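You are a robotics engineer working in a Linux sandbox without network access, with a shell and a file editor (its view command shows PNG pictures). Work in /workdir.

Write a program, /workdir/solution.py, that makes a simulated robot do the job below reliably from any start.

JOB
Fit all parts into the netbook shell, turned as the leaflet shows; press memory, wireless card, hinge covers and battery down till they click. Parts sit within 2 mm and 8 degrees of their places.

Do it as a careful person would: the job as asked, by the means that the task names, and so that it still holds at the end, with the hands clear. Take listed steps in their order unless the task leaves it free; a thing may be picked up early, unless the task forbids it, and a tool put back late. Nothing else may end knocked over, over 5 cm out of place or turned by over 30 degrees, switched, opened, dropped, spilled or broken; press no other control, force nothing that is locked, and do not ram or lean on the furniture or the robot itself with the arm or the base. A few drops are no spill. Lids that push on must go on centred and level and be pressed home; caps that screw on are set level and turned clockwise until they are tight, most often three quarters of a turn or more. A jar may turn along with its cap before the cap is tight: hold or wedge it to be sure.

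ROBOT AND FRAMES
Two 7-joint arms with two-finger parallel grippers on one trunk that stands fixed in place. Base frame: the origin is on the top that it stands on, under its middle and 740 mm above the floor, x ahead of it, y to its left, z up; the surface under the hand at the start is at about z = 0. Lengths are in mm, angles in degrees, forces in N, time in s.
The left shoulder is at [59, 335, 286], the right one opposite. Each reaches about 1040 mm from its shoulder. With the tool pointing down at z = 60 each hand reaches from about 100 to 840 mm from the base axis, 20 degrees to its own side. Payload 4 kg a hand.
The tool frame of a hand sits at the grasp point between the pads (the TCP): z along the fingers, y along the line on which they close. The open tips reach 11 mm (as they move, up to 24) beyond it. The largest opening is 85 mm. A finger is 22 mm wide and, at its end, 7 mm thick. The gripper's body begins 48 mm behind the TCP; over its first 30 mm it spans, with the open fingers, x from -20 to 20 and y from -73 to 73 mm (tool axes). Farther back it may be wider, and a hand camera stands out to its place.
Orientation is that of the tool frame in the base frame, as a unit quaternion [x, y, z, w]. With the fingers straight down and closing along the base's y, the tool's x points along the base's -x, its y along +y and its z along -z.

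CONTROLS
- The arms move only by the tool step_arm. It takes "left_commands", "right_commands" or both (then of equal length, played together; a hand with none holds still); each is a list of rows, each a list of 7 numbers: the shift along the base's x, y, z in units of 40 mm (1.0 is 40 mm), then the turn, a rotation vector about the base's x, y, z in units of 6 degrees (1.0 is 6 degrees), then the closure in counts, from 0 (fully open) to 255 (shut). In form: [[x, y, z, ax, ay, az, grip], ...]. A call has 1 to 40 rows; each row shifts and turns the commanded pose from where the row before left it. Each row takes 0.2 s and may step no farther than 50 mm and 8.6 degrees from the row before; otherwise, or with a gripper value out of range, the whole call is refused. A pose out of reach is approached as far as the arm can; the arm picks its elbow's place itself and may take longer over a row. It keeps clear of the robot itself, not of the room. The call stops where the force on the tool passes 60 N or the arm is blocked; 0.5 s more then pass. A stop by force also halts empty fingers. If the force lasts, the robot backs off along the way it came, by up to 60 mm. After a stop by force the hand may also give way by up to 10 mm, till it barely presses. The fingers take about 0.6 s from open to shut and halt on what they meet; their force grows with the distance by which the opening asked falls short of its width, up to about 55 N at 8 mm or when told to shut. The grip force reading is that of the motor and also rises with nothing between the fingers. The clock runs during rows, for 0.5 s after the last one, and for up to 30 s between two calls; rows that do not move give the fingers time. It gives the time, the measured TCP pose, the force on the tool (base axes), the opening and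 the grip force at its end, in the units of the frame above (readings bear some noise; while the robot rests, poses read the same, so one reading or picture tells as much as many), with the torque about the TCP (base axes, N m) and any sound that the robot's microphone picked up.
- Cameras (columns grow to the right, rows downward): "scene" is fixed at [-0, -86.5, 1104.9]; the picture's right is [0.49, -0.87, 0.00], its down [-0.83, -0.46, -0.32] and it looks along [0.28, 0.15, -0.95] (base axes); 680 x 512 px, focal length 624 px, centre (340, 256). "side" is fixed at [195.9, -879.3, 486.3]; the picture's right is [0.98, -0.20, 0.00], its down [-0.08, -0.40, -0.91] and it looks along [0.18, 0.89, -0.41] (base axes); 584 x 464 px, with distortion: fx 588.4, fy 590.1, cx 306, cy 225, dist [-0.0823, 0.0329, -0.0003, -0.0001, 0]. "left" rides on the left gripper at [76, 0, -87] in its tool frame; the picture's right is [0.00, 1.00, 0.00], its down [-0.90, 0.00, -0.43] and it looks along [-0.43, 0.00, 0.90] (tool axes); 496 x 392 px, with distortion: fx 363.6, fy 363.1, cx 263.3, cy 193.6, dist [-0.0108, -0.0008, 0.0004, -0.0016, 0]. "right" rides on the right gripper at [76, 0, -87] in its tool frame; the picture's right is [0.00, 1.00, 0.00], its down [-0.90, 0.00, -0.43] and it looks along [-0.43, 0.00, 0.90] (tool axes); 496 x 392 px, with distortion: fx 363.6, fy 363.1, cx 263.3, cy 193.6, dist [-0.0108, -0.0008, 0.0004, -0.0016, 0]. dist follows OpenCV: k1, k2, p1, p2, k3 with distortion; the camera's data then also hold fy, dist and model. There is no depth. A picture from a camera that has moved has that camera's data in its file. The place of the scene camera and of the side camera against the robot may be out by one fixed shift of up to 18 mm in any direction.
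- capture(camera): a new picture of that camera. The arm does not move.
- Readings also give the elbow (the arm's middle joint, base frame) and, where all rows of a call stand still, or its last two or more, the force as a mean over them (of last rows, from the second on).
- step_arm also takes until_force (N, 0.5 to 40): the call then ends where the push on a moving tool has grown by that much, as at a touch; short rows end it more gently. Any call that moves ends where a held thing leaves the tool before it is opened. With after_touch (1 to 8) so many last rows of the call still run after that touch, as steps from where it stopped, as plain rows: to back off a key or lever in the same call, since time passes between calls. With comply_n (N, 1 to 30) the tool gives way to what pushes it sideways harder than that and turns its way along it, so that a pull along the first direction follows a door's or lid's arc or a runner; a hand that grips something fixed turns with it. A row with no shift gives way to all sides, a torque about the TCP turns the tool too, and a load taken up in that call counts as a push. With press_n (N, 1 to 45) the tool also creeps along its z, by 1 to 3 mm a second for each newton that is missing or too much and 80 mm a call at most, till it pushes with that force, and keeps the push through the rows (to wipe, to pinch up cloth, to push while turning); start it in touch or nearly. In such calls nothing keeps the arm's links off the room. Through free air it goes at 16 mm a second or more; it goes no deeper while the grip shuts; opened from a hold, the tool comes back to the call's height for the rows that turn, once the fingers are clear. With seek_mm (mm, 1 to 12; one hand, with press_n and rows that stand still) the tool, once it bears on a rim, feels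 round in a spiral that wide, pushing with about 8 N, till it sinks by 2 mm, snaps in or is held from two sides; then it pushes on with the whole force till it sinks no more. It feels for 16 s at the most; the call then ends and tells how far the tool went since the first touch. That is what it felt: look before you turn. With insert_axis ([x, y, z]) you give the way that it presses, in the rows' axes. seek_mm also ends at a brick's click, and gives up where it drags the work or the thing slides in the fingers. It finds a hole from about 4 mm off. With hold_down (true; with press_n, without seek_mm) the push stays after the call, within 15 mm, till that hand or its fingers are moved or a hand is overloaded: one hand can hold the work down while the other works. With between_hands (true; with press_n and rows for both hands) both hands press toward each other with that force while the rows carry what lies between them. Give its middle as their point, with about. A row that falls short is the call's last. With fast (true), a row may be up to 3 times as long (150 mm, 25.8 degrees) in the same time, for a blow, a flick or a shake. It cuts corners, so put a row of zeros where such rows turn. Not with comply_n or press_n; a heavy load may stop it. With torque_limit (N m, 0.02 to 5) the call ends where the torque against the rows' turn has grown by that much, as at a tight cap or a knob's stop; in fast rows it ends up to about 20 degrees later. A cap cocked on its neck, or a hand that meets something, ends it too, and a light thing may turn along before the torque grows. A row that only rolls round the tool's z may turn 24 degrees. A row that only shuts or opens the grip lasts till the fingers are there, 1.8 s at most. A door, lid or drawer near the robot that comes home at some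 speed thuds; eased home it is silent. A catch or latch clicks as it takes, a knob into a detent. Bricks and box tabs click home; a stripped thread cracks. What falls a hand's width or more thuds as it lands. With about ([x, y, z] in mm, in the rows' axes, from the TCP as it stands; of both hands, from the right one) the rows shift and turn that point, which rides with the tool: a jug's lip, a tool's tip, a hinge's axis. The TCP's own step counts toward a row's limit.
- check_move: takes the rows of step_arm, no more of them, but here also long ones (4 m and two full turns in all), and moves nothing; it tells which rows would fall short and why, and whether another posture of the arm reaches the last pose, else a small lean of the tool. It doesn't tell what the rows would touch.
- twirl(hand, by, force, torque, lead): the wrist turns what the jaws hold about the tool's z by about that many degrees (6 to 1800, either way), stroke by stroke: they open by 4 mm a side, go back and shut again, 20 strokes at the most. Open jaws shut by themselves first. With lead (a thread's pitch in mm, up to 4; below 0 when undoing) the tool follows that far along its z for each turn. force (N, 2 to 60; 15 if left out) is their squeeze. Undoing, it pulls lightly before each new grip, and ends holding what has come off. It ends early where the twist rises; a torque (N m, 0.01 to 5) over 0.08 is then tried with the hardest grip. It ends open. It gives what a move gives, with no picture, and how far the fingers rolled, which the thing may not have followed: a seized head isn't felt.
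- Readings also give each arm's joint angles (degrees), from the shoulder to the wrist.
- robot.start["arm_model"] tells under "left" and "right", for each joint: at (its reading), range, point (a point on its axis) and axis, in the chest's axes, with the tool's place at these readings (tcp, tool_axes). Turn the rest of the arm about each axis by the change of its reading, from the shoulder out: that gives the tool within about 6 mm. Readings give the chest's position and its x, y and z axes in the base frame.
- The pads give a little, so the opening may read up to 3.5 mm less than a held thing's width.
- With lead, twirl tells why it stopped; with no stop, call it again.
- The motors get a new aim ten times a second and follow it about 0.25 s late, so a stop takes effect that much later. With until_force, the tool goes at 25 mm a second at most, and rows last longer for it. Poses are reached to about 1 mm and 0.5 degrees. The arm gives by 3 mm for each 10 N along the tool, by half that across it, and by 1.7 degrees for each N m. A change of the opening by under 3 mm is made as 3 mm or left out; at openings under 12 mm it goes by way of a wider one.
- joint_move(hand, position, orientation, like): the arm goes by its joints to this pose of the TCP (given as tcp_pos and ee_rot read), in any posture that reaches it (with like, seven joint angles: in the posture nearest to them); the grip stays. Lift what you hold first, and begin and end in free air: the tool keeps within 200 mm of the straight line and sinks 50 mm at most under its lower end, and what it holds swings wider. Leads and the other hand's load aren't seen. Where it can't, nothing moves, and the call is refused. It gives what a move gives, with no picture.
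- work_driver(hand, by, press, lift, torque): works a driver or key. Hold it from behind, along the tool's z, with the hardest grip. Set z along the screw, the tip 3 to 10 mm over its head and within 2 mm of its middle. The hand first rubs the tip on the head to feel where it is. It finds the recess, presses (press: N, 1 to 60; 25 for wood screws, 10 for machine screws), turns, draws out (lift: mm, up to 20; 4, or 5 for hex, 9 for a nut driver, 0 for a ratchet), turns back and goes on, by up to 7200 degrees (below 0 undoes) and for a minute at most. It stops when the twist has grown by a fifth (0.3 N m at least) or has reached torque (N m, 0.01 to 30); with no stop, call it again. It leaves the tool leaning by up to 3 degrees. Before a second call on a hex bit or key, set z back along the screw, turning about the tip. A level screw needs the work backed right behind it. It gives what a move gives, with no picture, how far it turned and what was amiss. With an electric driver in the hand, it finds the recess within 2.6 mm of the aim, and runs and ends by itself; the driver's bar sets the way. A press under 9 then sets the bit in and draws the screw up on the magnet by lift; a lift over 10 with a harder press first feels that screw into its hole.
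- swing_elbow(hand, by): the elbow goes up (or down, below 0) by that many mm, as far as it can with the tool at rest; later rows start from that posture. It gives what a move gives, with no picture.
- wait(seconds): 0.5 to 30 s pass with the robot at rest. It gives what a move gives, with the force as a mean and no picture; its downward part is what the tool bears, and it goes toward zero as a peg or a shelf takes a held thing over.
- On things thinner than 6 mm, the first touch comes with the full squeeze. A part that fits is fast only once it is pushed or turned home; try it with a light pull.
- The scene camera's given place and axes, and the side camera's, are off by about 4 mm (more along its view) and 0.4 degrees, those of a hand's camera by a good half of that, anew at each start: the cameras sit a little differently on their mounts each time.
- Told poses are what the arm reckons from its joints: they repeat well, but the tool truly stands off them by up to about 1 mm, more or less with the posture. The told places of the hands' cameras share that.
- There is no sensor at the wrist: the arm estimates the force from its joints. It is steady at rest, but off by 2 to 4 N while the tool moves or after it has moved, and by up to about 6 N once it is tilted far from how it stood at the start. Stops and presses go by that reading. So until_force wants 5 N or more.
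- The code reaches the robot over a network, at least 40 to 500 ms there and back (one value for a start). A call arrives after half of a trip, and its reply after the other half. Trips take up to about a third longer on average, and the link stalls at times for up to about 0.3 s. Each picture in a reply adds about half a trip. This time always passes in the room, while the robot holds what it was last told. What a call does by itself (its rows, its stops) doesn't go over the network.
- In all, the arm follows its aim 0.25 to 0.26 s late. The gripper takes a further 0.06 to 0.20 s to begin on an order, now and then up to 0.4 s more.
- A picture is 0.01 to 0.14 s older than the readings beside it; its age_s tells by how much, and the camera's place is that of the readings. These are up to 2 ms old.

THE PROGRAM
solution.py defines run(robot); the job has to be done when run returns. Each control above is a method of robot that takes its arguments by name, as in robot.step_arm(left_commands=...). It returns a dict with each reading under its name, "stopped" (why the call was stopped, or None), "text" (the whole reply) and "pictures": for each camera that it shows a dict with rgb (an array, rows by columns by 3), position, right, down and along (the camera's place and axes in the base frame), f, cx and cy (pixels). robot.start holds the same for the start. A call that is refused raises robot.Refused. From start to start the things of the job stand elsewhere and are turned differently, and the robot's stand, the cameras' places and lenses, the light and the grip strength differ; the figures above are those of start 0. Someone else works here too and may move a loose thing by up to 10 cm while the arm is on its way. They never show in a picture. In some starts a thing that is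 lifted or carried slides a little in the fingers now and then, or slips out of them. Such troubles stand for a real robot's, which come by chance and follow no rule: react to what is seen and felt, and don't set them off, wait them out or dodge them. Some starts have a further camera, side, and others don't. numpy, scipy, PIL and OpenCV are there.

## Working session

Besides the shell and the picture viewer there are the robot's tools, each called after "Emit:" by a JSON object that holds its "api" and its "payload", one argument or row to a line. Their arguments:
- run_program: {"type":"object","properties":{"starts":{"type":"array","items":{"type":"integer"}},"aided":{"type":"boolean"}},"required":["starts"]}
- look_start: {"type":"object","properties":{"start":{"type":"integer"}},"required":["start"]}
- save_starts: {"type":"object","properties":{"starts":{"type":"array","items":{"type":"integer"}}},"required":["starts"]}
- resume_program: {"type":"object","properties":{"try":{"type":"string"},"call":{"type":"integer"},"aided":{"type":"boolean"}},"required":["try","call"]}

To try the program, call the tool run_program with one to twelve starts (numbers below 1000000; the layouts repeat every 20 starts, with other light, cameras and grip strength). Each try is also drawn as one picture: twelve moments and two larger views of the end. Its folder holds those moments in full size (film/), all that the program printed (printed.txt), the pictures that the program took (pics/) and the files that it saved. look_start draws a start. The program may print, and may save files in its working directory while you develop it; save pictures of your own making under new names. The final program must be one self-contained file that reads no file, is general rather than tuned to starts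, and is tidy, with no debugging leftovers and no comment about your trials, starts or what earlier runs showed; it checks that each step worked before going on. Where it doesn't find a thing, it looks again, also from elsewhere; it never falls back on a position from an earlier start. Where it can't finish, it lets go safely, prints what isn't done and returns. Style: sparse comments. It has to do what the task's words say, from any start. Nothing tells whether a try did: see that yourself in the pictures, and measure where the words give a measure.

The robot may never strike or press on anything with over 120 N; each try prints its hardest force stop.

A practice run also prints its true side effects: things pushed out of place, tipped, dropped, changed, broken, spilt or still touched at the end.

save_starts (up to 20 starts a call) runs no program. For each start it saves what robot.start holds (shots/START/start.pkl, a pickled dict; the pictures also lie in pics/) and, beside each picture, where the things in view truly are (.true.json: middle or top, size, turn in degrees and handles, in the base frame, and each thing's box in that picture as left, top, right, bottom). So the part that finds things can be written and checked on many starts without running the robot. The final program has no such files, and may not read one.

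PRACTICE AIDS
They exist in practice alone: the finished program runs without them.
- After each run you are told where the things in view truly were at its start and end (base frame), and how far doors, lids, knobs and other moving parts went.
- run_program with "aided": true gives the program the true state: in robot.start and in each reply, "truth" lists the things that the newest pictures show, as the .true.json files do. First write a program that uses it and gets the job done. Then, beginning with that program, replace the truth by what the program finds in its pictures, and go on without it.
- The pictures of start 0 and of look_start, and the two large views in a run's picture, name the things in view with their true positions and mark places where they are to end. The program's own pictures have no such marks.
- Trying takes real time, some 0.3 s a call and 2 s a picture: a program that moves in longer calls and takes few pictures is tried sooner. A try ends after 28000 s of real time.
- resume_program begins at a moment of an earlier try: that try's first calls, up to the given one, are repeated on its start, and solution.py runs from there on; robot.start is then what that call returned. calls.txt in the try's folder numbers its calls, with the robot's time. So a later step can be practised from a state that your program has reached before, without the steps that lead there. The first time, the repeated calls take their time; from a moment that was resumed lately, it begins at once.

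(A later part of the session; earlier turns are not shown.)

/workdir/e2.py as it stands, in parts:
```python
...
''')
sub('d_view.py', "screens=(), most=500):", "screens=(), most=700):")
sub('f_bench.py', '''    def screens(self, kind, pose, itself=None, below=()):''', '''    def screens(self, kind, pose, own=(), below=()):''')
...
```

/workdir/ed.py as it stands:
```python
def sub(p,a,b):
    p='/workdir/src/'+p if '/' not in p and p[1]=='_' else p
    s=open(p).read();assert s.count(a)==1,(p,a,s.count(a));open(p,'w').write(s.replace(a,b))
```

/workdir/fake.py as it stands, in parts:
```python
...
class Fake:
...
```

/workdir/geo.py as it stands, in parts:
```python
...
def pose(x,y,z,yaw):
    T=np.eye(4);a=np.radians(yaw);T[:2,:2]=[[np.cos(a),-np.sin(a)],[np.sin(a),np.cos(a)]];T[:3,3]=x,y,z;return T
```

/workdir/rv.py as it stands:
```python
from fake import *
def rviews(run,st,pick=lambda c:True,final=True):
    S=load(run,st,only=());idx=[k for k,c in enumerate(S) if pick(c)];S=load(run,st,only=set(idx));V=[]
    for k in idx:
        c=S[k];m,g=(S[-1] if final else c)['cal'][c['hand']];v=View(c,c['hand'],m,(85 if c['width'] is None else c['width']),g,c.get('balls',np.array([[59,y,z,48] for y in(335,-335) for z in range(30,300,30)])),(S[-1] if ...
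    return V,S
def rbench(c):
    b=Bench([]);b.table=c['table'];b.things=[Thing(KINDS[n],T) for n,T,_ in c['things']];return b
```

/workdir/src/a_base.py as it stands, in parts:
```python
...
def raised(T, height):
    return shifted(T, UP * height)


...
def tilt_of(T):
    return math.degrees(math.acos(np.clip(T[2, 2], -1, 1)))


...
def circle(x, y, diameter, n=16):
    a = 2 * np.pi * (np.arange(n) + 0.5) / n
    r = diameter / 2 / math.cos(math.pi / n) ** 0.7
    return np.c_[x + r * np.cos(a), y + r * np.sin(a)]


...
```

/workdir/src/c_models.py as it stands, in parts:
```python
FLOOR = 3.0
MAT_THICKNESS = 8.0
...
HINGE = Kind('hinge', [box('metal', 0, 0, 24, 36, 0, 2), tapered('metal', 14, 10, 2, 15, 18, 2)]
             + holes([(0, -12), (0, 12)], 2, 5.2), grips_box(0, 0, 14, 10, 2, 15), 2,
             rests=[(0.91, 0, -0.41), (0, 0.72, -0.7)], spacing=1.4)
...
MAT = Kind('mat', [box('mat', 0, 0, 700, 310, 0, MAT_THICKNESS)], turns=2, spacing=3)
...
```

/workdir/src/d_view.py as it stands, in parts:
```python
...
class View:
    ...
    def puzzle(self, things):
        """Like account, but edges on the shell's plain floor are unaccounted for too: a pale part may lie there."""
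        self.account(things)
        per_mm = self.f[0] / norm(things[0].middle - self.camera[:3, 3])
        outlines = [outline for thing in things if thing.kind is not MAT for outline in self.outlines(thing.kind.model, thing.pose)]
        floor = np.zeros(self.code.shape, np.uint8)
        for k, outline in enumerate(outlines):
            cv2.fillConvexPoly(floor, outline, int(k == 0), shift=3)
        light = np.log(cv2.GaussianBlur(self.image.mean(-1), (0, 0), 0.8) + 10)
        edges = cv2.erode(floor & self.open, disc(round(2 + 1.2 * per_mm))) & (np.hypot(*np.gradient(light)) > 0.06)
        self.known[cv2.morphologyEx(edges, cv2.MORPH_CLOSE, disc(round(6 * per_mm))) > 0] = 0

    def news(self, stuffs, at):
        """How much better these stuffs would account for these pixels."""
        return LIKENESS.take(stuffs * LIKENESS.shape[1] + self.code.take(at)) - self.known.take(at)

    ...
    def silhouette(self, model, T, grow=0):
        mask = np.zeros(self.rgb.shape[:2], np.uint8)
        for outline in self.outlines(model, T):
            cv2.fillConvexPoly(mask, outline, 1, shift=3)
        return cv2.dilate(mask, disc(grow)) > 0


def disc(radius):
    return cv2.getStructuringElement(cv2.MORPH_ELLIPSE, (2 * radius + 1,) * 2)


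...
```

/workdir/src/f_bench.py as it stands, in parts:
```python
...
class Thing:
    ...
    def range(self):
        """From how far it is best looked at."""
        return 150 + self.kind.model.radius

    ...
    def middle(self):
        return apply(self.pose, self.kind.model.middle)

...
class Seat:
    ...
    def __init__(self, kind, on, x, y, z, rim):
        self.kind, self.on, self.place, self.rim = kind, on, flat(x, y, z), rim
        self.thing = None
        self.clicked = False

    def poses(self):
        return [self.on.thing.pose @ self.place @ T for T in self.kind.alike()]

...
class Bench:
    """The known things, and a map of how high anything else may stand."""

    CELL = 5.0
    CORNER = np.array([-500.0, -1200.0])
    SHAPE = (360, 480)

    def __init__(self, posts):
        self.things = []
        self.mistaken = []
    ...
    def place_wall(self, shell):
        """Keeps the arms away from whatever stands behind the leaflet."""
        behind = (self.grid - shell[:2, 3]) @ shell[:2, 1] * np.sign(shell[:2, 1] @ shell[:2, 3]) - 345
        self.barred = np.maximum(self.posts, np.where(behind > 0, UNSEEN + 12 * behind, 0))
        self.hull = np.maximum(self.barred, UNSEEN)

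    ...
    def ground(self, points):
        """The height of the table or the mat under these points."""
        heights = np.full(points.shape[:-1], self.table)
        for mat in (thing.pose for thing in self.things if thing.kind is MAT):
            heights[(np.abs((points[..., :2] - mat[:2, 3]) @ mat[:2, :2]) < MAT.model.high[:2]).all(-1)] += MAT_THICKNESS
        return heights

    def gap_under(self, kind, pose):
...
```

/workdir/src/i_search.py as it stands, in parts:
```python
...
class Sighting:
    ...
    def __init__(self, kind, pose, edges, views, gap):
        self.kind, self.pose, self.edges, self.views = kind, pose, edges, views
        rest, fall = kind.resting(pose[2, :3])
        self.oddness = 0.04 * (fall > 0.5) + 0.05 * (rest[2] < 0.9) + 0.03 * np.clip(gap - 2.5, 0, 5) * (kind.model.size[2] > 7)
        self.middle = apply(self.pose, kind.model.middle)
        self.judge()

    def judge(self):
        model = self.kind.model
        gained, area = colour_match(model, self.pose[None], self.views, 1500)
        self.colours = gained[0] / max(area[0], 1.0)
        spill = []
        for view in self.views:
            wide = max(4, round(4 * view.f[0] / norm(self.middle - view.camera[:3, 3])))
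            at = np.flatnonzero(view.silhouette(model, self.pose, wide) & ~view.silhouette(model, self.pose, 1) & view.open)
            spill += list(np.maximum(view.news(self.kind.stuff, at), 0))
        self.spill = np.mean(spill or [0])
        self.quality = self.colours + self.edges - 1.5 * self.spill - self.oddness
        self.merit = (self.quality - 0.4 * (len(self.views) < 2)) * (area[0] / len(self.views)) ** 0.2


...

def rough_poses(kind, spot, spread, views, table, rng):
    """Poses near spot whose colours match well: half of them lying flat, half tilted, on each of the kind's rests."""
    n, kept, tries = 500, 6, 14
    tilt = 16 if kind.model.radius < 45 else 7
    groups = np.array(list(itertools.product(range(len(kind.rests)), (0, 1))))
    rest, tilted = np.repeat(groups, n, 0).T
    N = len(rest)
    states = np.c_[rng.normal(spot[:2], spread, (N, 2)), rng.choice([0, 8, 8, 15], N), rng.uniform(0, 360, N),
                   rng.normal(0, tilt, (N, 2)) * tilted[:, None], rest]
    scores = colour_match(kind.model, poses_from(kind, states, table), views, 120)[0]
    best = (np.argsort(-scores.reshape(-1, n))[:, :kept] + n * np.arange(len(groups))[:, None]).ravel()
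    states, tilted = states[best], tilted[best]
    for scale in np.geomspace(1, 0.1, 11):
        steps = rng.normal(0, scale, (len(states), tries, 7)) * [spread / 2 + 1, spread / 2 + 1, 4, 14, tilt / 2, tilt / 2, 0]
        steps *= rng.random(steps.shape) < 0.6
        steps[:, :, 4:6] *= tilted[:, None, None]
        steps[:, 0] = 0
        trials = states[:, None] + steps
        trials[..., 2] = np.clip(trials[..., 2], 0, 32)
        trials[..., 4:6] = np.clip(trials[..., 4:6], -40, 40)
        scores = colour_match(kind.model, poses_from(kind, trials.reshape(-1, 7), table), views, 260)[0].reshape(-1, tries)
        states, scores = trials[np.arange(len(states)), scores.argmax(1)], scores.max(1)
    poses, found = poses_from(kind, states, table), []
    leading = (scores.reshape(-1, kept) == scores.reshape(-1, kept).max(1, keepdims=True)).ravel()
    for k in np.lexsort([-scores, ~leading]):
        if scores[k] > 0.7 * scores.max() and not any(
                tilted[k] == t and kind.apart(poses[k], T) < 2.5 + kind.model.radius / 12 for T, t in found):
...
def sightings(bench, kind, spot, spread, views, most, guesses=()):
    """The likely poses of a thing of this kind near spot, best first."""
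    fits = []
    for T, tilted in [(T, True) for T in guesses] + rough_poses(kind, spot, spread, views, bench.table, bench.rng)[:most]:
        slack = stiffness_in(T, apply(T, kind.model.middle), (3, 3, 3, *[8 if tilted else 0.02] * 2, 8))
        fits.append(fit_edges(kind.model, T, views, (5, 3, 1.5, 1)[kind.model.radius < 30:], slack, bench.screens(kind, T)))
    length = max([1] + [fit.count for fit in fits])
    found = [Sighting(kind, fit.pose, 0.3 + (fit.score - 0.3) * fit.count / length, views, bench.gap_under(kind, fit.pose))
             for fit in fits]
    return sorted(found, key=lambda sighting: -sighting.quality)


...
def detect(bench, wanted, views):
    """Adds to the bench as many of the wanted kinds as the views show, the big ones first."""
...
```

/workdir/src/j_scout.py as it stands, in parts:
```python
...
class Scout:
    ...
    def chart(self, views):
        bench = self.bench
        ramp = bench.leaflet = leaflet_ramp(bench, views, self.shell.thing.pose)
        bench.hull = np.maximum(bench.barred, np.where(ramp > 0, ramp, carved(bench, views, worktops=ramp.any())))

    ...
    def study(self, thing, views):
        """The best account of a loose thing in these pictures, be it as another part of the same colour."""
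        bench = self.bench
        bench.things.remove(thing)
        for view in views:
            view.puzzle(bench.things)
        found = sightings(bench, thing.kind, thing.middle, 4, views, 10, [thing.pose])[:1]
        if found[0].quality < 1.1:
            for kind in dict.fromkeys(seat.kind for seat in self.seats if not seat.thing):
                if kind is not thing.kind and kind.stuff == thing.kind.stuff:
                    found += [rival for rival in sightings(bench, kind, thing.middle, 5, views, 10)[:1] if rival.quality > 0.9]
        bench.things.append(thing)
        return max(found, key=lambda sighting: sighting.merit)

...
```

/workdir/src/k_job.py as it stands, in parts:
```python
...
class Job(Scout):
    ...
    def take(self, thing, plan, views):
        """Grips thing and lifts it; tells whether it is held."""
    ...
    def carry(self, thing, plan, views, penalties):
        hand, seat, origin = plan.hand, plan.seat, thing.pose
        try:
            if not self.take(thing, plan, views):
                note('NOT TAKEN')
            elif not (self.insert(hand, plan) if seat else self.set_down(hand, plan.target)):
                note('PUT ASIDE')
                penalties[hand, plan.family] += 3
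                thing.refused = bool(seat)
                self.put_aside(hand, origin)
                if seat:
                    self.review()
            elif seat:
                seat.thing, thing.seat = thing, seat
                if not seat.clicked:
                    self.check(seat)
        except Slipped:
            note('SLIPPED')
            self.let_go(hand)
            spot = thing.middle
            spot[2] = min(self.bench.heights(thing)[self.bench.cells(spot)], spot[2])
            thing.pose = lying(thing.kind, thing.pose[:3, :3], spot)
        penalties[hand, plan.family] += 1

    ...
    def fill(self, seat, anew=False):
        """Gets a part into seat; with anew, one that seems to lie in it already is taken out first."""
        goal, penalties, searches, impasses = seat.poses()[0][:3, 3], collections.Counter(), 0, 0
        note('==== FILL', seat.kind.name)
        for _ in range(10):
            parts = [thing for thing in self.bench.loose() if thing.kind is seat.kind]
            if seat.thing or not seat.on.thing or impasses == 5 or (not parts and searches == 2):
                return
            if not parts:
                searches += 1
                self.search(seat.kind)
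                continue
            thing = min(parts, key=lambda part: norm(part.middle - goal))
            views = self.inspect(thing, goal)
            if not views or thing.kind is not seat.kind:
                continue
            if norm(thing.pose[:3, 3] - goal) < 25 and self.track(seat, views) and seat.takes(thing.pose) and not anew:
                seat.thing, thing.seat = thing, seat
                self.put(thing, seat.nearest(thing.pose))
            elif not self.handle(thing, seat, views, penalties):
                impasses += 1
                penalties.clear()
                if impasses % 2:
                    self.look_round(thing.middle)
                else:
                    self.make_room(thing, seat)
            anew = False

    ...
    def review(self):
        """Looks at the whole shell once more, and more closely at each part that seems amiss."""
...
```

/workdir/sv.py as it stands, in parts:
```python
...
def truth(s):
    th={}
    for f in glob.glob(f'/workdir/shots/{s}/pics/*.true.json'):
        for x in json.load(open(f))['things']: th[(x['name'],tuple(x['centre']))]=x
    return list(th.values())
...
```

View /workdir/v/a.png

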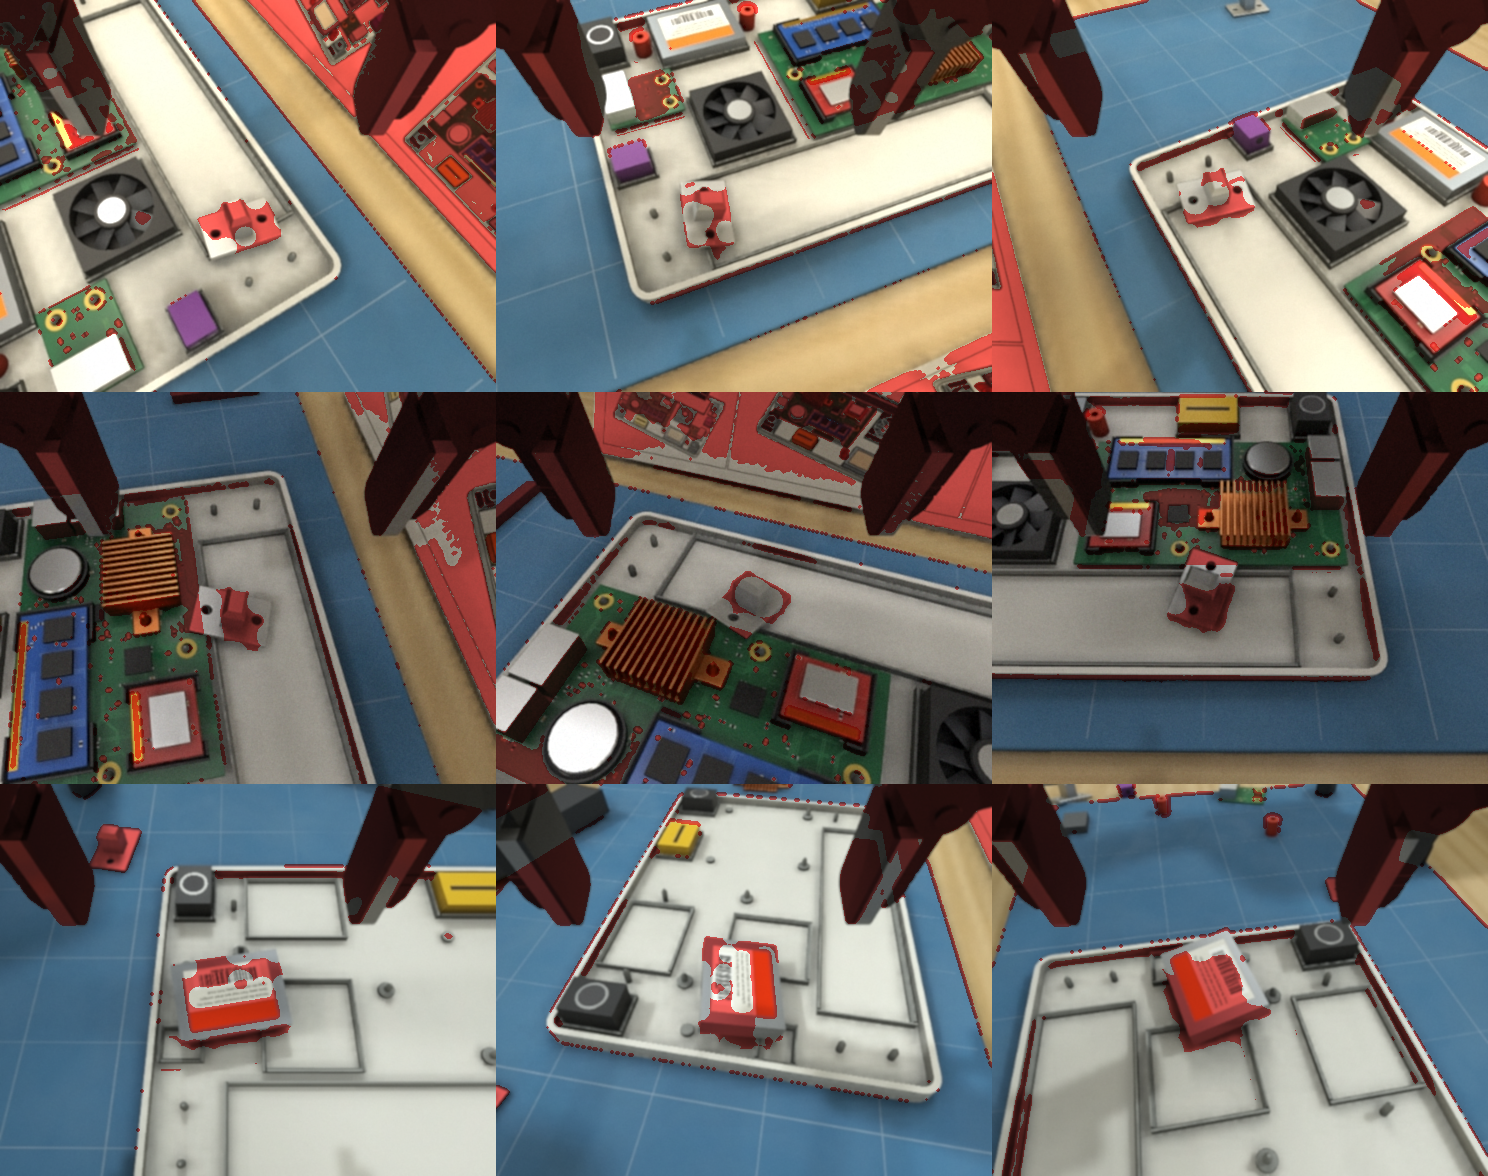

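```bash
cd /workdir && export OMP_NUM_THREADS=1 OPENBLAS_NUM_THREADS=1 && grep -n "ground(\|gap_under" src/*.py && cat t22.py && cat src/h_plan.py
```

```text
src/f_bench.py:111:    def ground(self, points):
src/f_bench.py:118:    def gap_under(self, kind, pose):
src/f_bench.py:120:        return (points[:, 2] - self.ground(points)).min()
src/i_search.py:111:    found = [Sighting(kind, fit.pose, 0.3 + (fit.score - 0.3) * fit.count / length, views, bench.gap_under(kind, fit.pose))
src/i_search.py:206:    ground = bench.ground(bench.grid).ravel()
src/j_scout.py:83:        bench, ground = self.bench, self.bench.ground(self.bench.grid)
src/k_job.py:91:        if self.bench.gap_under(thing.kind, thing.pose) > 3 or tilt_of(thing.pose) > 3:
# t22.py run starts : replays the survey's detect + chart, and the first inspections of the coin
from m21 import *
run=int(sys.argv[1])
for st in map(int,sys.argv[2:]):
    t0=time.time()
    V,S=rviews(run,st,lambda c:c['tag'] in('first','over','survey','calib') and not any(s for _,_,s in c['things']))
    first=next(c for c in S if c['tag'].startswith('inspect'))
    r=Fake(st%20);j=Job(r);b=j.bench;b.table=first['table'];b.things=[Thing(KINDS[n],T) for n,T,_ in first['things'][:2]];j.shell.thing=b.things[0]
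    b.place_wall(b.things[0].pose)
    j.chart(V);detect(b,[seat.kind for seat in j.seats]+[STRIP,STRIP,PAD],V);j.chart(V)
    old=[Thing(KINDS[n],T) for n,T,_ in first['things'][2:]];msg=[]
    for t in old:
        d=min([norm(t.middle-u.middle) for u in b.things if u.kind is t.kind]+[999])
        if d>4: msg.append('%s %.0f'%(t.kind.name,d))
    for u in b.things[2:]:
        d=min([norm(t.middle-u.middle) for t in old if u.kind is t.kind]+[999])
        if d>4: msg.append('new %s %.0f'%(u.kind.name,d))
    hs=[]
    for t in b.loose():
        near=np.linalg.norm(b.grid-t.middle[:2],axis=-1)<t.kind.model.radius+20
        if b.hull[near].max()>b.table+14: hs.append('%s %.0f'%(t.kind.name,b.hull[near].max()))
    print(st,'missing',[k.name for k in j.missing()],msg,'| hull',hs,'%.0fs'%(time.time()-t0),flush=True)
    ks=[k for k,c in enumerate(S) if c['tag']=='inspect coin cell']
    groups=[ks[i:i+3] for i in range(0,len(ks),3)]
    for g in groups[:0]:
        W,_=rviews(run,st,lambda c:c['n'] in [S[k]['n'] for k in g])
        j.bench=b2=rbench(S[g[0]]);th=next(t for t in b2.things if t.kind is COIN)
        best=j.study(th,W);after=next((T for n,T,_ in S[g[-1]+1]['things'] if n=='coin cell'),None)
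        print('   coin',g,best.kind.name,best.middle,'tilt %.0f c%.2f e%.2f q%.2f'%(tilt_of(best.pose),best.colours,best.edges,best.quality),None if after is None else apply(after,COIN.model.middle)-best.middle,flush=True)

# ---------------------------------------------------------------- choosing a grasp and a place to set down

RELEASE = 1.7
LEAST_DEPTH = 4.7


class Grasp:
    """The tool turned by R on a grip, and shifted across it by offset; tips is where they first reach the faces."""

    def __init__(self, kind, grip, R, face, offset):
        self.R, self.width = R, grip.size[1]
        self.x, z = (face @ R[:, ::2] - [offset, 0]).T
        self.x, z = self.x[np.abs(self.x) <= 11], z[np.abs(self.x) <= 11]
        self.usable = len(z) > 0 and abs(self.x.mean()) < 6.5
        if self.usable:
            self.z = z - z.min() + 0.25
            self.tips = frame(R, grip.middle + R @ [offset, 0, z.min() - 0.25])
            self.deepest = min(10.0, self.z.max() + 0.25)
            self.balance = apply(inv(self.tips), kind.model.middle)[0]
            self.base = grip.cost

    def cost(self, depth):
        held = self.z <= depth
        bite = 2 * (depth - self.z[held].mean()) if held.any() else 0.0
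        if bite < 0.9:
            return math.inf
        x = self.x[held]
        return (self.base + 7 / bite + 0.06 * abs(x.mean() - self.balance) + 0.08 * abs(x.mean())
                + 0.04 * max(0.0, 14 - np.ptp(x)))

    def tool(self, depth):
        return backed(self.tips, tip_reach(self.width) - depth)


@functools.lru_cache(maxsize=None)
def grasps_of(kind):
    """Lists of grasps, one list for each way of turning the tool."""
    families = []
    for grip in kind.grips:
        up = UP if abs(grip.axis[2]) < 0.5 else np.array([0.0, 1.0, 0.0])
        u, v = (np.linspace(0.25 - s / 2, s / 2 - 0.25, max(2, round(s / step))) for s, step in zip(grip.size[::2], (1, 0.5)))
        face = (u[:, None, None] * np.cross(grip.axis, up) + v[:, None] * up).reshape(-1, 3)
        for y, pitch in itertools.product((grip.axis, -grip.axis), np.arange(32) * 11.25):
            z = turn(pitch * y) @ -up
            families.append((np.c_[np.cross(y, z), y, z], grip, face))
    return families


def room(cloud, tips, width, spare, margin, inner):
    """How much further the fingers, opened by spare a side, could go in before they met the cloud."""
    q = (cloud - tips[:3, 3]) @ tips[:3, :3]
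    x, y = np.abs(q[:, 0]), np.abs(q[:, 1]) - width / 2
    beyond = y - spare - 7 - margin
    lift = np.where((beyond > 0) | (x > 11 + margin), 13 + np.maximum(beyond, 0) / 0.64, 0)
    return (q[:, 2] + lift)[(y > inner) & (beyond < 23) & (x < 13 + margin)].min(initial=99.0)


class Plan:
    """Take the thing with hand, the tool at grasp in its frame, and bring it to target; seat is None on a detour.
    The fingers stand off by spare before they shut, and touch down with the thing still drop above its target."""

    def __init__(self, cost, hand, family, grasp, width, spare, drop, target, seat):
        self.cost, self.hand, self.family, self.grasp = cost, hand, family, grasp
        self.width, self.spare, self.drop, self.target, self.seat = width, spare, drop, target, seat


class Planner:
    OFFSETS = (0, 2, -2, 4, -4, 6, -6, 9, -9, 12, -12, 14.5, -14.5)

    def __init__(self, bench, hands, thing, penalties):
        self.bench, self.hands, self.thing, self.penalties = bench, hands, thing, penalties
        self.kind = thing.kind
        self.heights = bench.heights(thing)
        self.around = bench.cloud(thing.middle, self.kind.model.radius + 42, thing)
        self.own = thing.cloud()
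        self.families = grasps_of(self.kind)
        self.picks = functools.lru_cache(maxsize=None)(self.picks)
        self.strains = {}

    def rough_tool(self, family, pose):
        R, grip, _ = self.families[family]
        return pose @ backed(frame(R, grip.middle), tip_reach(grip.size[1]))

    def strain(self, hand, T):
        key = hand.side, (T.round(2) + 0.0).tobytes()
        if key not in self.strains:
            self.strains[key] = max(hand.strain(T), hand.strain(backed(T, 30))) + hand.parked + self.penalties[hand]
        return self.strains[key]

    def clear(self, T):
        return self.bench.headroom(self.heights, [T, backed(T, 30), raised(T, 30)], WRIST.cloud).min() > 4

    def picks(self, family):
        """For one way of turning the tool: each grasp with the depth that the fingers reach, their spare and its cost."""
        R, grip, face = self.families[family]
        found = []
        for offset in self.OFFSETS:
            grasp = Grasp(self.kind, grip, R, face, offset)
            if not grasp.usable:
                continue
            tips = self.thing.pose @ grasp.tips
            for spare, margin, cost in ((4.0, 1.5, 0.0), (2.5, 1.0, 0.7), (1.7, 0.5, 1.6)):
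                depth = min(grasp.deepest, room(self.around, tips, grasp.width, spare, margin, -margin) - 0.4,
                            room(self.own, tips, grasp.width, spare, margin, 0.5) - 0.4)
                if grasp.cost(depth) < math.inf:
                    found.append((grasp, depth, spare, cost))
                if depth == grasp.deepest:
                    break
        return found

    def best_grasp(self, family, target, cloud, drop):
        """The cheapest grasp of a family that has room both where the thing lies and at target."""
        best, there = None, {}
        for grasp, depth, spare, cost in self.picks(family):
            if grasp not in there:
                there[grasp] = room(cloud, target @ grasp.tips, grasp.width, RELEASE, 0.6, -0.6) - 0.5
            depth = min(depth, max(there[grasp], min(LEAST_DEPTH, there[grasp] + drop)))
            cost += grasp.cost(depth) + 0.5 * max(0.0, depth - there[grasp])
            if cost < (best[0] if best else math.inf):
                best = cost, grasp.tool(depth), grasp.width, spare, max(0.0, depth - there[grasp] - 0.5)
        if best and self.clear(self.thing.pose @ best[1]) and self.clear(target @ best[1]):
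            return best
        return None

    def choose(self, options, cloud_at, seat):
        best = None
        for cost, hand, family, target in sorted(options, key=lambda option: option[0])[:400]:
            if best and cost + 0.7 >= best.cost:
                break
            found = self.best_grasp(family, target, cloud_at(target), 2.8 if seat else 0.0)
            if found and (not best or cost + found[0] < best.cost):
                best = Plan(cost + found[0], hand, family, *found[1:], target, seat)
        return best

    def takes(self, most_lean):
        """Each hand and family with which the thing is in reach where it lies, and the cost of that."""
        for family in range(len(self.families)):
            T = self.rough_tool(family, self.thing.pose)
            if lean_of(T) < most_lean and abs(T[2, 1]) < 0.62:
                for hand in self.hands:
                    cost = self.strain(hand, T) + lean_of(T) / 15 + self.families[family][1].cost + self.penalties[hand, family]
                    if cost < math.inf:
                        yield hand, family, cost

    def straight(self, seat):
        """The best plan that takes the thing right to its seat, or None."""
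        options, targets = [], seat.poses()
        for hand, family, cost in self.takes(42):
            winding = hand.posture(self.rough_tool(family, self.thing.pose)).winding
            for target in targets:
                if (target[2, :3] @ self.families[family][0][:, 2]) < -0.92:
                    T = self.rough_tool(family, target)
                    more = self.strain(hand, T) + lean_of(T) / 7
                    if more < math.inf:
                        options.append((cost + more + abs(hand.posture(T).winding - winding) / 200, hand, family, target))
        cloud = self.bench.cloud(apply(targets[0], self.kind.model.middle), self.kind.model.radius + 42, self.thing)
        return self.choose(options, lambda target: cloud, seat)

    def outcome(self, family):
        """The cost and the tool's pitch with which the thing is best set down in this grasp, upright if it can be."""
        options = [(math.inf, 0.0)]
        for pitch in np.arange(-3, 5) * 11.25:
            rest, fall = self.kind.resting(self.families[family][0] @ tool_turn(0, pitch)[2])
            if fall < (24 if rest[2] > 0.9 else 13):
                options.append((25 * (1 - rest[2]) + abs(pitch) / 15 + fall / 5, pitch))
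        return min(options)

    def detour(self, seat):
        """The best plan that sets the thing down in a free spot, from where it is easier to fit; or None."""
        goal = seat.poses()[0][:3, 3]
        spots = {hand: free_spots(self.bench, self.heights, self.hands, hand, self.thing, goal) for hand in self.hands}
        takes = []
        for hand, family, cost in self.takes(52):
            more, pitch = self.outcome(family)
            if more < math.inf and spots[hand]:
                takes.append((cost + more + spots[hand][0][0], hand, family, pitch, cost + more))
        options = []
        takes = (take for take in sorted(takes, key=lambda take: take[0])
                 if any(self.clear(self.thing.pose @ pick[0].tool(pick[1])) for pick in self.picks(take[2])[:2]))
        for _, hand, family, pitch, cost in itertools.islice(takes, 12):
            for (more, spot), yaw in itertools.product(spots[hand], range(0, 360, 30)):
                target = lying(self.kind, tool_turn(yaw, pitch) @ self.families[family][0].T, spot)
                more += self.strain(hand, self.rough_tool(family, target)) + 2 * norm(turn_of(
                    seat.nearest(target)[:3, :3] @ target[:3, :3].T)) / 180
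                if more < math.inf:
                    options.append((cost + more, hand, family, target))
        cloud = functools.lru_cache(maxsize=None)(
            lambda x, y: self.bench.cloud(np.array([x, y, 0]), self.kind.model.radius + 42, self.thing))
        return self.choose(options, lambda target: cloud(*apply(target, self.kind.model.middle)[:2].round()), None)


def lying(kind, R, spot):
    """The pose turned by R in which the middle is over spot and the lowest corner level with it."""
    p = spot - R @ kind.model.middle
    p[2] = spot[2] - (kind.model.corners @ R[2]).min()
    return frame(R, p)


def free_spots(bench, heights, hands, hand, thing, goal):
    """A few flat, free spots that hand reaches, each with a cost that is low where the way on to goal is easy."""
    def strain(arm, p):
        span = np.linalg.norm(p + UP * (arm.wrist + 25) - arm.shoulder, axis=-1)
        return (np.maximum(0, span - 560) + np.maximum(0, 380 - span)) / 50 + np.where((span > 700) | (span < 270), 50, 0)

    levels = bench.table + np.array([MAT_THICKNESS, 0.0])
    free = bench.CELL * np.array([ndimage.distance_transform_edt((np.abs(heights - level) < 1) & ~bench.uneven)
                                  for level in levels])
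    p = np.dstack([bench.grid, levels[free.argmax(0)]])
    need = thing.kind.model.radius + 12
    cost = (strain(hand, p) + np.min([strain(arm, p) + strain(arm, goal) for arm in hands], 0) + free.argmax(0)
            + np.maximum(0, need + 70 - free.max(0)) / 30 + np.linalg.norm(p - goal, axis=-1) / 300)
    outlying = (free.argmax(0) == 1) & (np.linalg.norm(p - bench.things[0].middle, axis=-1) > 300)
    cost[outlying | (free.max(0) < need) | (np.linalg.norm(p - thing.middle, axis=-1) < 30)] = math.inf
    spots = []
    while len(spots) < 4 and cost.min() < 50:
        ij = np.unravel_index(cost.argmin(), cost.shape)
        spots.append((cost[ij], p[ij]))
        cost[np.linalg.norm(p - p[ij], axis=-1) < 70] = math.inf
    return spots
```

```bash
cd /workdir && export OMP_NUM_THREADS=1 OPENBLAS_NUM_THREADS=1 && python3 - <<'EOF'
from ed import sub
sub('f_bench.py', '''        """The height of the table or the mat under these points."""
        heights = np.full(points.shape[:-1], self.table)
        for mat in (thing.pose for thing in self.things if thing.kind is MAT):
            heights[(np.abs((points[..., :2] - mat[:2, 3]) @ mat[:2, :2]) < MAT.model.high[:2]).all(-1)] += MAT_THICKNESS
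        return heights
''', '''        """The height of the table, the mat or the shell's floor under these points."""
        heights = np.full(points.shape[:-1], self.table)
        for thing, thickness in zip(self.things, (FLOOR, MAT_THICKNESS)):
            spots = (points[..., :2] - thing.pose[:2, 3]) @ thing.pose[:2, :2]
            heights[(np.abs(spots) < thing.kind.model.high[:2]).all(-1)] += thickness
        return heights
''')
sub('f_bench.py', '"""The known things, and a map of how high anything else may stand."""', '"""The known things, the shell and the mat first, and a map of how high anything else may stand."""')
sub('i_search.py', "def rough_poses(kind, spot, spread, views, table, rng):", "def rough_poses(bench, kind, spot, spread, views):")
sub('i_search.py', """    n, kept, tries = 500, 6, 14
""", """    n, kept, tries, table, rng = 500, 6, 14, bench.table, bench.rng
    lowest = bench.ground(circle(*spot[:2], 2 * (kind.model.radius + spread))).min() - table
""")
sub('i_search.py', "rng.choice([0, 8, 8, 15], N)", "rng.choice([0, 8, 8, 15], N).clip(lowest)")
sub('i_search.py', "np.clip(trials[..., 2], 0, 32)", "np.clip(trials[..., 2], max(0, lowest - 2), 32)")
sub('i_search.py', "rough_poses(kind, spot, spread, views, bench.table, bench.rng)", "rough_poses(bench, kind, spot, spread, views)")
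sub('i_search.py', """        self.oddness = 0.04 * (fall > 0.5) + 0.05 * (rest[2] < 0.9) + 0.03 * np.clip(gap - 2.5, 0, 5) * (kind.model.size[2] > 7)
""", """        self.oddness = (0.04 * (fall > 0.5) + 0.05 * (rest[2] < 0.9) + 0.04 * np.clip(-gap - 3, 0, 5)
                        + 0.03 * np.clip(gap - 2.5, 0, 5) * (kind.model.size[2] > 7))
""")
sub('i_search.py', """            at = np.flatnonzero(view.silhouette(model, self.pose, wide) & ~view.silhouette(model, self.pose, 1) & view.open)
            spill += list(np.maximum(view.news(self.kind.stuff, at), 0))
""", """            at = np.flatnonzero(view.silhouette(model, self.pose, wide) & ~view.silhouette(model, self.pose, 1) & view.open)
            spill += list(np.maximum(view.news(self.kind.stuff, at), 0) * ~view.litter.take(at))
""")
sub('d_view.py', """        self.known[cv2.morphologyEx(edges, cv2.MORPH_CLOSE, disc(round(6 * per_mm))) > 0] = 0
""", """        self.litter = cv2.morphologyEx(edges, cv2.MORPH_CLOSE, disc(round(6 * per_mm))) > 0
        self.known[self.litter] = 0
""")
EOF
python3 c12.py
```

```text
60 (217, 218, 219) ['inspect hinge', 'inspect hinge', 'inspect hinge']
      seen hinge [412.7 -87.5  23. ] c0.56 e0.49 s0.02 q0.97 3
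  detect [('hinge', array([412.7, -87.5,  23. ]), 11)] 2.3
  study [412.7 -87.5  23. ] 11 c0.56 e0.48 s0.02 q0.96
  study [412.7 -87.4  22.9] 11 c0.56 e0.47 s0.02 q0.96
  study [412.7 -87.5  23. ] 12 c0.56 e0.47 s0.02 q0.96
60 (220, 221, 222) ['near', 'near', 'near']
      seen hinge [412.7 -86.9  24.3] c0.41 e0.58 s0.00 q0.95 3
      not hinge [525.1  22.7  11. ] c0.79 e0.37 s0.35 q0.54 3
      not hinge [524.1 -44.4  14. ] c0.77 e0.26 s0.51 q0.18 3
      not hinge [ 535.4 -208.7   22.1] c0.85 e0.26 s0.57 q0.06 3
      not hinge [536.7 -76.3  29.4] c0.88 e0.33 s0.79 q-0.17 3
      not hinge [535.2 -53.8  21.7] c0.87 e0.25 s0.78 q-0.26 3
  detect [('hinge', array([412.7, -86.9,  24.3]), 11)] 1.9
  study [412.6 -87.3  24.4] 8 c0.41 e0.58 s0.00 q0.95
  study [412.6 -87.   24.3] 10 c0.41 e0.57 s0.00 q0.94
  study [412.6 -88.4  23.9] 0 c0.41 e0.54 s0.00 q0.90
68 (200, 201, 202) ['inspect hinge', 'inspect hinge', 'inspect hinge']
      seen hinge [403.3  47.2  23.7] c0.44 e0.50 s0.02 q0.87 3
      not hinge [407.5 119.   15.9] c0.13 e0.25 s0.09 q0.21 3
      not hinge [421.7 120.4  15.5] c0.15 e0.27 s0.09 q0.19 3
  detect [('hinge', array([403.3,  47.2,  23.7]), 7)] 2.4
  study [403.2  47.1  23.7] 7 c0.44 e0.49 s0.02 q0.86
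  study [403.2  47.2  23.7] 7 c0.44 e0.49 s0.02 q0.86
  study [403.2  47.1  23.7] 7 c0.44 e0.49 s0.02 q0.86
68 (203, 204, 205) ['near', 'near', 'near']
      seen hinge [407.1  47.7  12.6] c0.64 e0.38 s0.03 q0.69 3
      not hinge [531.1 206.5   9.6] c0.75 e0.31 s0.51 q0.21 2
      not hinge [525.  132.7  11.6] c0.56 e0.30 s0.51 q0.00 3
      not hinge [533.   86.9  13.2] c0.79 e0.22 s0.73 q-0.18 3
      not hinge [528.1  97.7  19.6] c0.78 e0.24 s0.69 q-0.26 3
  detect [('hinge', array([407.1,  47.7,  12.6]), 129)] 1.8
  study [402.9  47.2  23.2] 7 c0.48 e0.58 s0.01 q1.01
  study [406.2  49.6  18.2] 142 c0.55 e0.30 s0.02 q0.73
  study [408.8  50.   15.4] 0 c0.49 e0.30 s0.00 q0.73
66 (59, 60, 61) ['inspect flash drive', 'inspect flash drive', 'inspect flash drive']
      seen flash drive [ 400.8 -192.8   23.6] c0.56 e0.55 s0.05 q0.93 3
  detect [('flash drive', array([ 400.8, -192.8,   23.6]), 10)] 1.9
  study [ 401.9 -192.6   19.5] 6 c0.57 e0.33 s0.06 q0.77
  study [ 401.9 -192.7   19.8] 6 c0.57 e0.33 s0.06 q0.77
  study [ 401.4 -192.8   21.5] 0 c0.57 e0.34 s0.06 q0.72
66 (62, 63, 64) ['near', 'near', 'near']
      seen flash drive [ 401.  -192.7   23.5] c0.56 e0.61 s0.03 q1.00 3
  detect [('flash drive', array([ 401. , -192.7,   23.5]), 9)] 2.4
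  study [ 401.  -192.7   23.5] 9 c0.56 e0.61 s0.03 q1.00
  study [ 401.  -192.7   23.5] 9 c0.56 e0.61 s0.03 q1.00
  study [ 401.  -192.7   23.5] 9 c0.56 e0.60 s0.03 q1.00
```

```bash
cd /workdir && export OMP_NUM_THREADS=1 OPENBLAS_NUM_THREADS=1 && python3 - <<'EOF'
from ed import sub
sub('j_scout.py', """        found = sightings(bench, thing.kind, thing.middle, 4, views, 10, [thing.pose])[:1]
""", """        found = sightings(bench, thing.kind, thing.middle, 4, views, 10, [thing.pose])[:1]
        if found[0].edges < 0.45:
            found = sightings(bench, thing.kind, found[0].middle, 3, views, 6, [raised(found[0].pose, z) for z in (0, 4, 8, -4)])[:1]
""")
sub('f_bench.py', """        self.thing = None
        self.clicked = False
""", """        self.thing = None
        self.clicked = False
        self.refusals = 0
""")
sub('k_job.py', """                if seat:
                    self.review()
""", """                if seat:
                    seat.refusals += 1
                    self.review()
""")
sub('k_job.py', """        goal, penalties, searches, impasses = seat.poses()[0][:3, 3], collections.Counter(), 0, 0
""", """        goal, penalties = seat.poses()[0][:3, 3], collections.Counter()
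        searches = impasses = seat.refusals = 0
""")
sub('k_job.py', "not seat.on.thing or impasses == 5 or", "not seat.on.thing or seat.refusals == 3 or impasses == 5 or")
EOF
cat dev.py | head -30; (python3 t22.py 17 40 41 42 43 44 45 46 47 48 49 > v/t1.txt 2>&1 &) ; python3 t22.py 16 $(ls runs | grep '^016' | sed 's/.*start//' | head -10) > v/t2.txt 2>&1; sleep 20; cat v/t1.txt v/t2.txt
```

```text
import sys,glob,pickle,json,time
sys.path.insert(0,'/workdir')
from geo import tile,ortho,proj,tri,onz
for f in sorted(glob.glob('/workdir/src/*.py')):
    exec(compile(open(f).read(),f,'exec'))
np.set_printoptions(precision=2,suppress=True,linewidth=170)
def load(run,start='*',only=None):
    d=glob.glob(f'/workdir/runs/{run:03d}_start{start}')[0];S=pickle.load(open(d+'/shots.pkl','rb'))
    P=sorted((f for f in glob.glob(d+'/pics/*.png') if not f.split('/')[-1].startswith('000')),key=lambda f:int(f.split('/')[-1].split('_')[0]))
    for k,c in enumerate(S):
        if c['rgb'] is None and (only is None or k in only): c['rgb']=cv2.imread(P[k])[:,:,::-1].copy()
    return S
def draw(view,items,scale=3,crop=None,screens=None,rot=True):
    im=cv2.resize(view.rgb[:,:,::-1],None,fx=scale,fy=scale,interpolation=cv2.INTER_CUBIC);pts=[]
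    for model,T in items:
        o=Outline(view,model,T,3,screens(view) if screens else (),most=3000)
        if not len(o.points): continue
        off,w,J=o.match(T,1.2);pts.append(o.uv)
        for uv,ww in zip(o.uv,w/np.where(o.crease,.5,1)):
            p=((uv+.5)*scale-.5)*8
            cv2.circle(im,(int(p[0]),int(p[1])),8,(0,255,0) if ww>.4 else (255,0,255),-1,cv2.LINE_AA,3)
    if crop and pts:
        p=np.vstack(pts);c=(p.min(0)+p.max(0))/2*scale;r=max((p.max(0)-p.min(0)).max()*scale*.62,20)
        f=crop/2/r;im=cv2.warpAffine(im,np.array([[f,0,crop/2-f*c[0]],[0,f,crop/2-f*c[1]]]),(crop,crop),flags=cv2.INTER_LINEAR)
    elif crop: im=cv2.resize(im,(crop,crop))
    return cv2.rotate(im,cv2.ROTATE_180) if rot else im
def shape_fit(build,par,free,obs,spreads=(3,2,1.2,.8,.8),sig=None,screens=None,pprior=3.0,verbose=True):
    """obs: list of [view,T]; each view gets its own pose with prior sig about its T."""
    par=dict(par);p0=dict(par);Ts=[T for v,T in obs];sig=np.diag(1/np.square(sig if sig is not None else [.7,.7,.7,.15,.15,.15]))
    V=lambda p:np.vstack([s.points for s in build(p)])
40 missing [] ['hinge 12', 'new hinge 12'] | hull ['hinge 17'] 41s
41 missing [] [] | hull [] 40s
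42 missing [] [] | hull ['main board 28'] 41s
43 missing [] [] | hull ['port board 23'] 46s
44 missing [] ['hinge 16', 'new hinge 16'] | hull [] 46s
45 missing [] [] | hull ['battery 285', 'main board 20'] 46s
46 missing [] [] | hull ['main board 32'] 46s
47 missing [] [] | hull ['port board 16'] 49s
48 missing [] [] | hull ['main board 32'] 44s
49 missing [] [] | hull [] 44s
11 missing [] [] | hull ['battery 110', 'main board 20'] 38s
13 missing [] [] | hull ['battery 110', 'main board 18'] 40s
21 missing [] [] | hull ['main board 24', 'heat sink 24'] 38s
23 missing [] [] | hull ['main board 20', 'port board 28'] 44s
29 missing [] [] | hull ['charging inlet 28', 'drive buffer 28'] 46s
32 missing [] [] | hull ['main board 23', 'speaker 125'] 46s
34 missing [] [] | hull ['main board 28'] 48s
36 missing [] [] | hull [] 44s
37 missing ['hinge'] ['hinge 229'] | hull ['port board 60', 'charging inlet 20'] 44s
38 missing [] ['memory module 5', 'new memory module 5'] | hull [] 45s
```

```bash
cd /workdir && export OMP_NUM_THREADS=1 OPENBLAS_NUM_THREADS=1 && cat > c13.py <<'EOF'
# c13.py run start seeds : hinge sightings in the survey, against the truth
from m21 import *
run,st=int(sys.argv[1]),int(sys.argv[2])
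V,S=rviews(run,st,lambda c:c['tag'] in('first','over','survey','calib') and not any(s for _,_,s in c['things']))
first=next(c for c in S if c['tag'].startswith('inspect'))
old=[Thing(KINDS[n],T) for n,T,_ in first['things']]
print(st,'run had',[(t.middle.round(1),round(tilt_of(t.pose))) for t in old if t.kind is HINGE])
print(st,'truth',[x['centre'] for x in truth(st%20) if 'lid hinge' in x['name']])
def show(*a):
    if a[0] and a[1]=='hinge':
        with np.printoptions(precision=1,suppress=True): print('   ',*a)
dev.note=show
for seed in range(3):
    r=Fake(st%20);j=Job(r);b=j.bench;b.table=first['table'];b.things=[t for t in old if t.kind is not HINGE];j.shell.thing=b.things[0]
    b.place_wall(b.things[0].pose);b.rng=np.random.default_rng(seed);j.chart(V)
    detect(b,[HINGE,HINGE],V);print('  seed',seed,[(t.middle.round(1),round(tilt_of(t.pose))) for t in b.things if t.kind is HINGE])
EOF
(python3 c13.py 17 40 > v/t1.txt 2>&1; python3 c13.py 17 44 >> v/t1.txt 2>&1) & python3 c13.py 16 37 > v/t2.txt 2>&1; wait; grep -v ' not ' v/t1.txt; cat v/t2.txt
```

```text
40 run had [(array([ 274.7, -279.6,   17.2]), 0), (array([474.5,   7.1,   5.6]), 139)]
40 truth [[483.0, 7.0, 14.0], [274.0, -279.0, 17.0]]
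      seen hinge [ 274.7 -279.6   17.2] c0.93 e0.74 s0.00 q1.66 4
      seen hinge [483.7   7.1  13.4] c0.58 e0.37 s0.01 q0.89 4
  seed 0 [(array([ 274.7, -279.6,   17.2]), 0), (array([483.7,   7.1,  13.4]), 29)]
      seen hinge [ 274.7 -279.6   17.2] c0.93 e0.74 s0.00 q1.66 4
      seen hinge [483.9   7.1  12.8] c0.61 e0.41 s0.01 q0.96 4
  seed 1 [(array([ 274.7, -279.6,   17.2]), 0), (array([483.9,   7.1,  12.8]), 35)]
      seen hinge [ 274.7 -279.6   17.2] c0.93 e0.74 s0.00 q1.66 4
      seen hinge [483.5   6.2  16.5] c0.59 e0.37 s0.02 q0.89 4
  seed 2 [(array([ 274.7, -279.6,   17.2]), 0), (array([483.5,   6.2,  16.5]), 32)]
44 run had [(array([ 323.4, -369.2,   17.5]), 0), (array([ 528.5, -189.4,    1.8]), 156)]
44 truth [[534.0, -188.0, 14.0], [323.0, -369.0, 17.0]]
      seen hinge [ 323.4 -369.1   17.5] c0.92 e0.74 s0.00 q1.66 4
      seen hinge [ 534.9 -188.6   15.7] c0.61 e0.56 s0.02 q1.11 4
  seed 0 [(array([ 323.4, -369.1,   17.5]), 0), (array([ 534.9, -188.6,   15.7]), 25)]
      seen hinge [ 323.4 -369.2   17.5] c0.92 e0.74 s0.00 q1.66 4
      seen hinge [ 535.  -188.6   15.5] c0.62 e0.56 s0.02 q1.12 4
  seed 1 [(array([ 323.4, -369.2,   17.5]), 0), (array([ 535. , -188.6,   15.5]), 25)]
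      seen hinge [ 323.4 -369.2   17.5] c0.92 e0.74 s0.00 q1.66 4
      seen hinge [ 534.9 -188.6   15.7] c0.62 e0.56 s0.02 q1.11 4
  seed 2 [(array([ 323.4, -369.2,   17.5]), 0), (array([ 534.9, -188.6,   15.7]), 25)]
37 run had [(array([ 349.8, -240.1,   16.6]), 0), (array([ 530.2, -381.9,   12.6]), 21)]
37 truth [[349.0, -240.0, 17.0], [533.0, -383.0, 14.0]]
      seen hinge [ 349.8 -240.1   16.6] c0.92 e0.78 s0.00 q1.70 4
      seen hinge [ 529.3 -381.3   17.8] c0.52 e0.31 s0.05 q0.71 4
      not hinge [577.2 164.5  11.8] c0.74 e0.39 s0.33 q0.56 4
      not hinge [573.4  18.8   7.3] c0.72 e0.33 s0.39 q0.37 4
      not hinge [ 565.4 -218.8   14.4] c0.81 e0.35 s0.48 q0.31 4
      not hinge [574.5 -53.4  13.8] c0.77 e0.25 s0.54 q0.07 4
  seed 0 [(array([ 349.8, -240.1,   16.6]), 0), (array([ 529.3, -381.3,   17.8]), 30)]
      seen hinge [ 349.8 -240.1   16.6] c0.92 e0.78 s0.00 q1.69 4
      seen hinge [ 529.8 -382.    14.4] c0.50 e0.31 s0.04 q0.72 4
      not hinge [577.2 164.6  11.8] c0.74 e0.39 s0.33 q0.56 4
      not hinge [ 565.1 -218.7   13. ] c0.81 e0.35 s0.49 q0.33 4
      not hinge [567.6  20.8  14.8] c0.66 e0.27 s0.41 q0.28 4
      not hinge [568.5 -52.4  25.4] c0.74 e0.25 s0.59 q-0.05 4
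  seed 1 [(array([ 349.8, -240.1,   16.6]), 0), (array([ 529.8, -382. ,   14.4]), 20)]
      seen hinge [ 349.9 -240.1   16.6] c0.92 e0.78 s0.00 q1.70 4
      seen hinge [ 529.3 -381.6   16.1] c0.48 e0.31 s0.03 q0.71 4
      not hinge [577.2 164.6  11.8] c0.74 e0.39 s0.33 q0.56 4
      not hinge [ 565.3 -218.7   15.6] c0.81 e0.35 s0.48 q0.28 4
      not hinge [570.4  22.6  13.6] c0.65 e0.27 s0.42 q0.23 4
      not hinge [576.8 -45.9   9.3] c0.76 e0.28 s0.55 q0.12 4
  seed 2 [(array([ 349.9, -240.1,   16.6]), 0), (array([ 529.3, -381.6,   16.1]), 20)]
```

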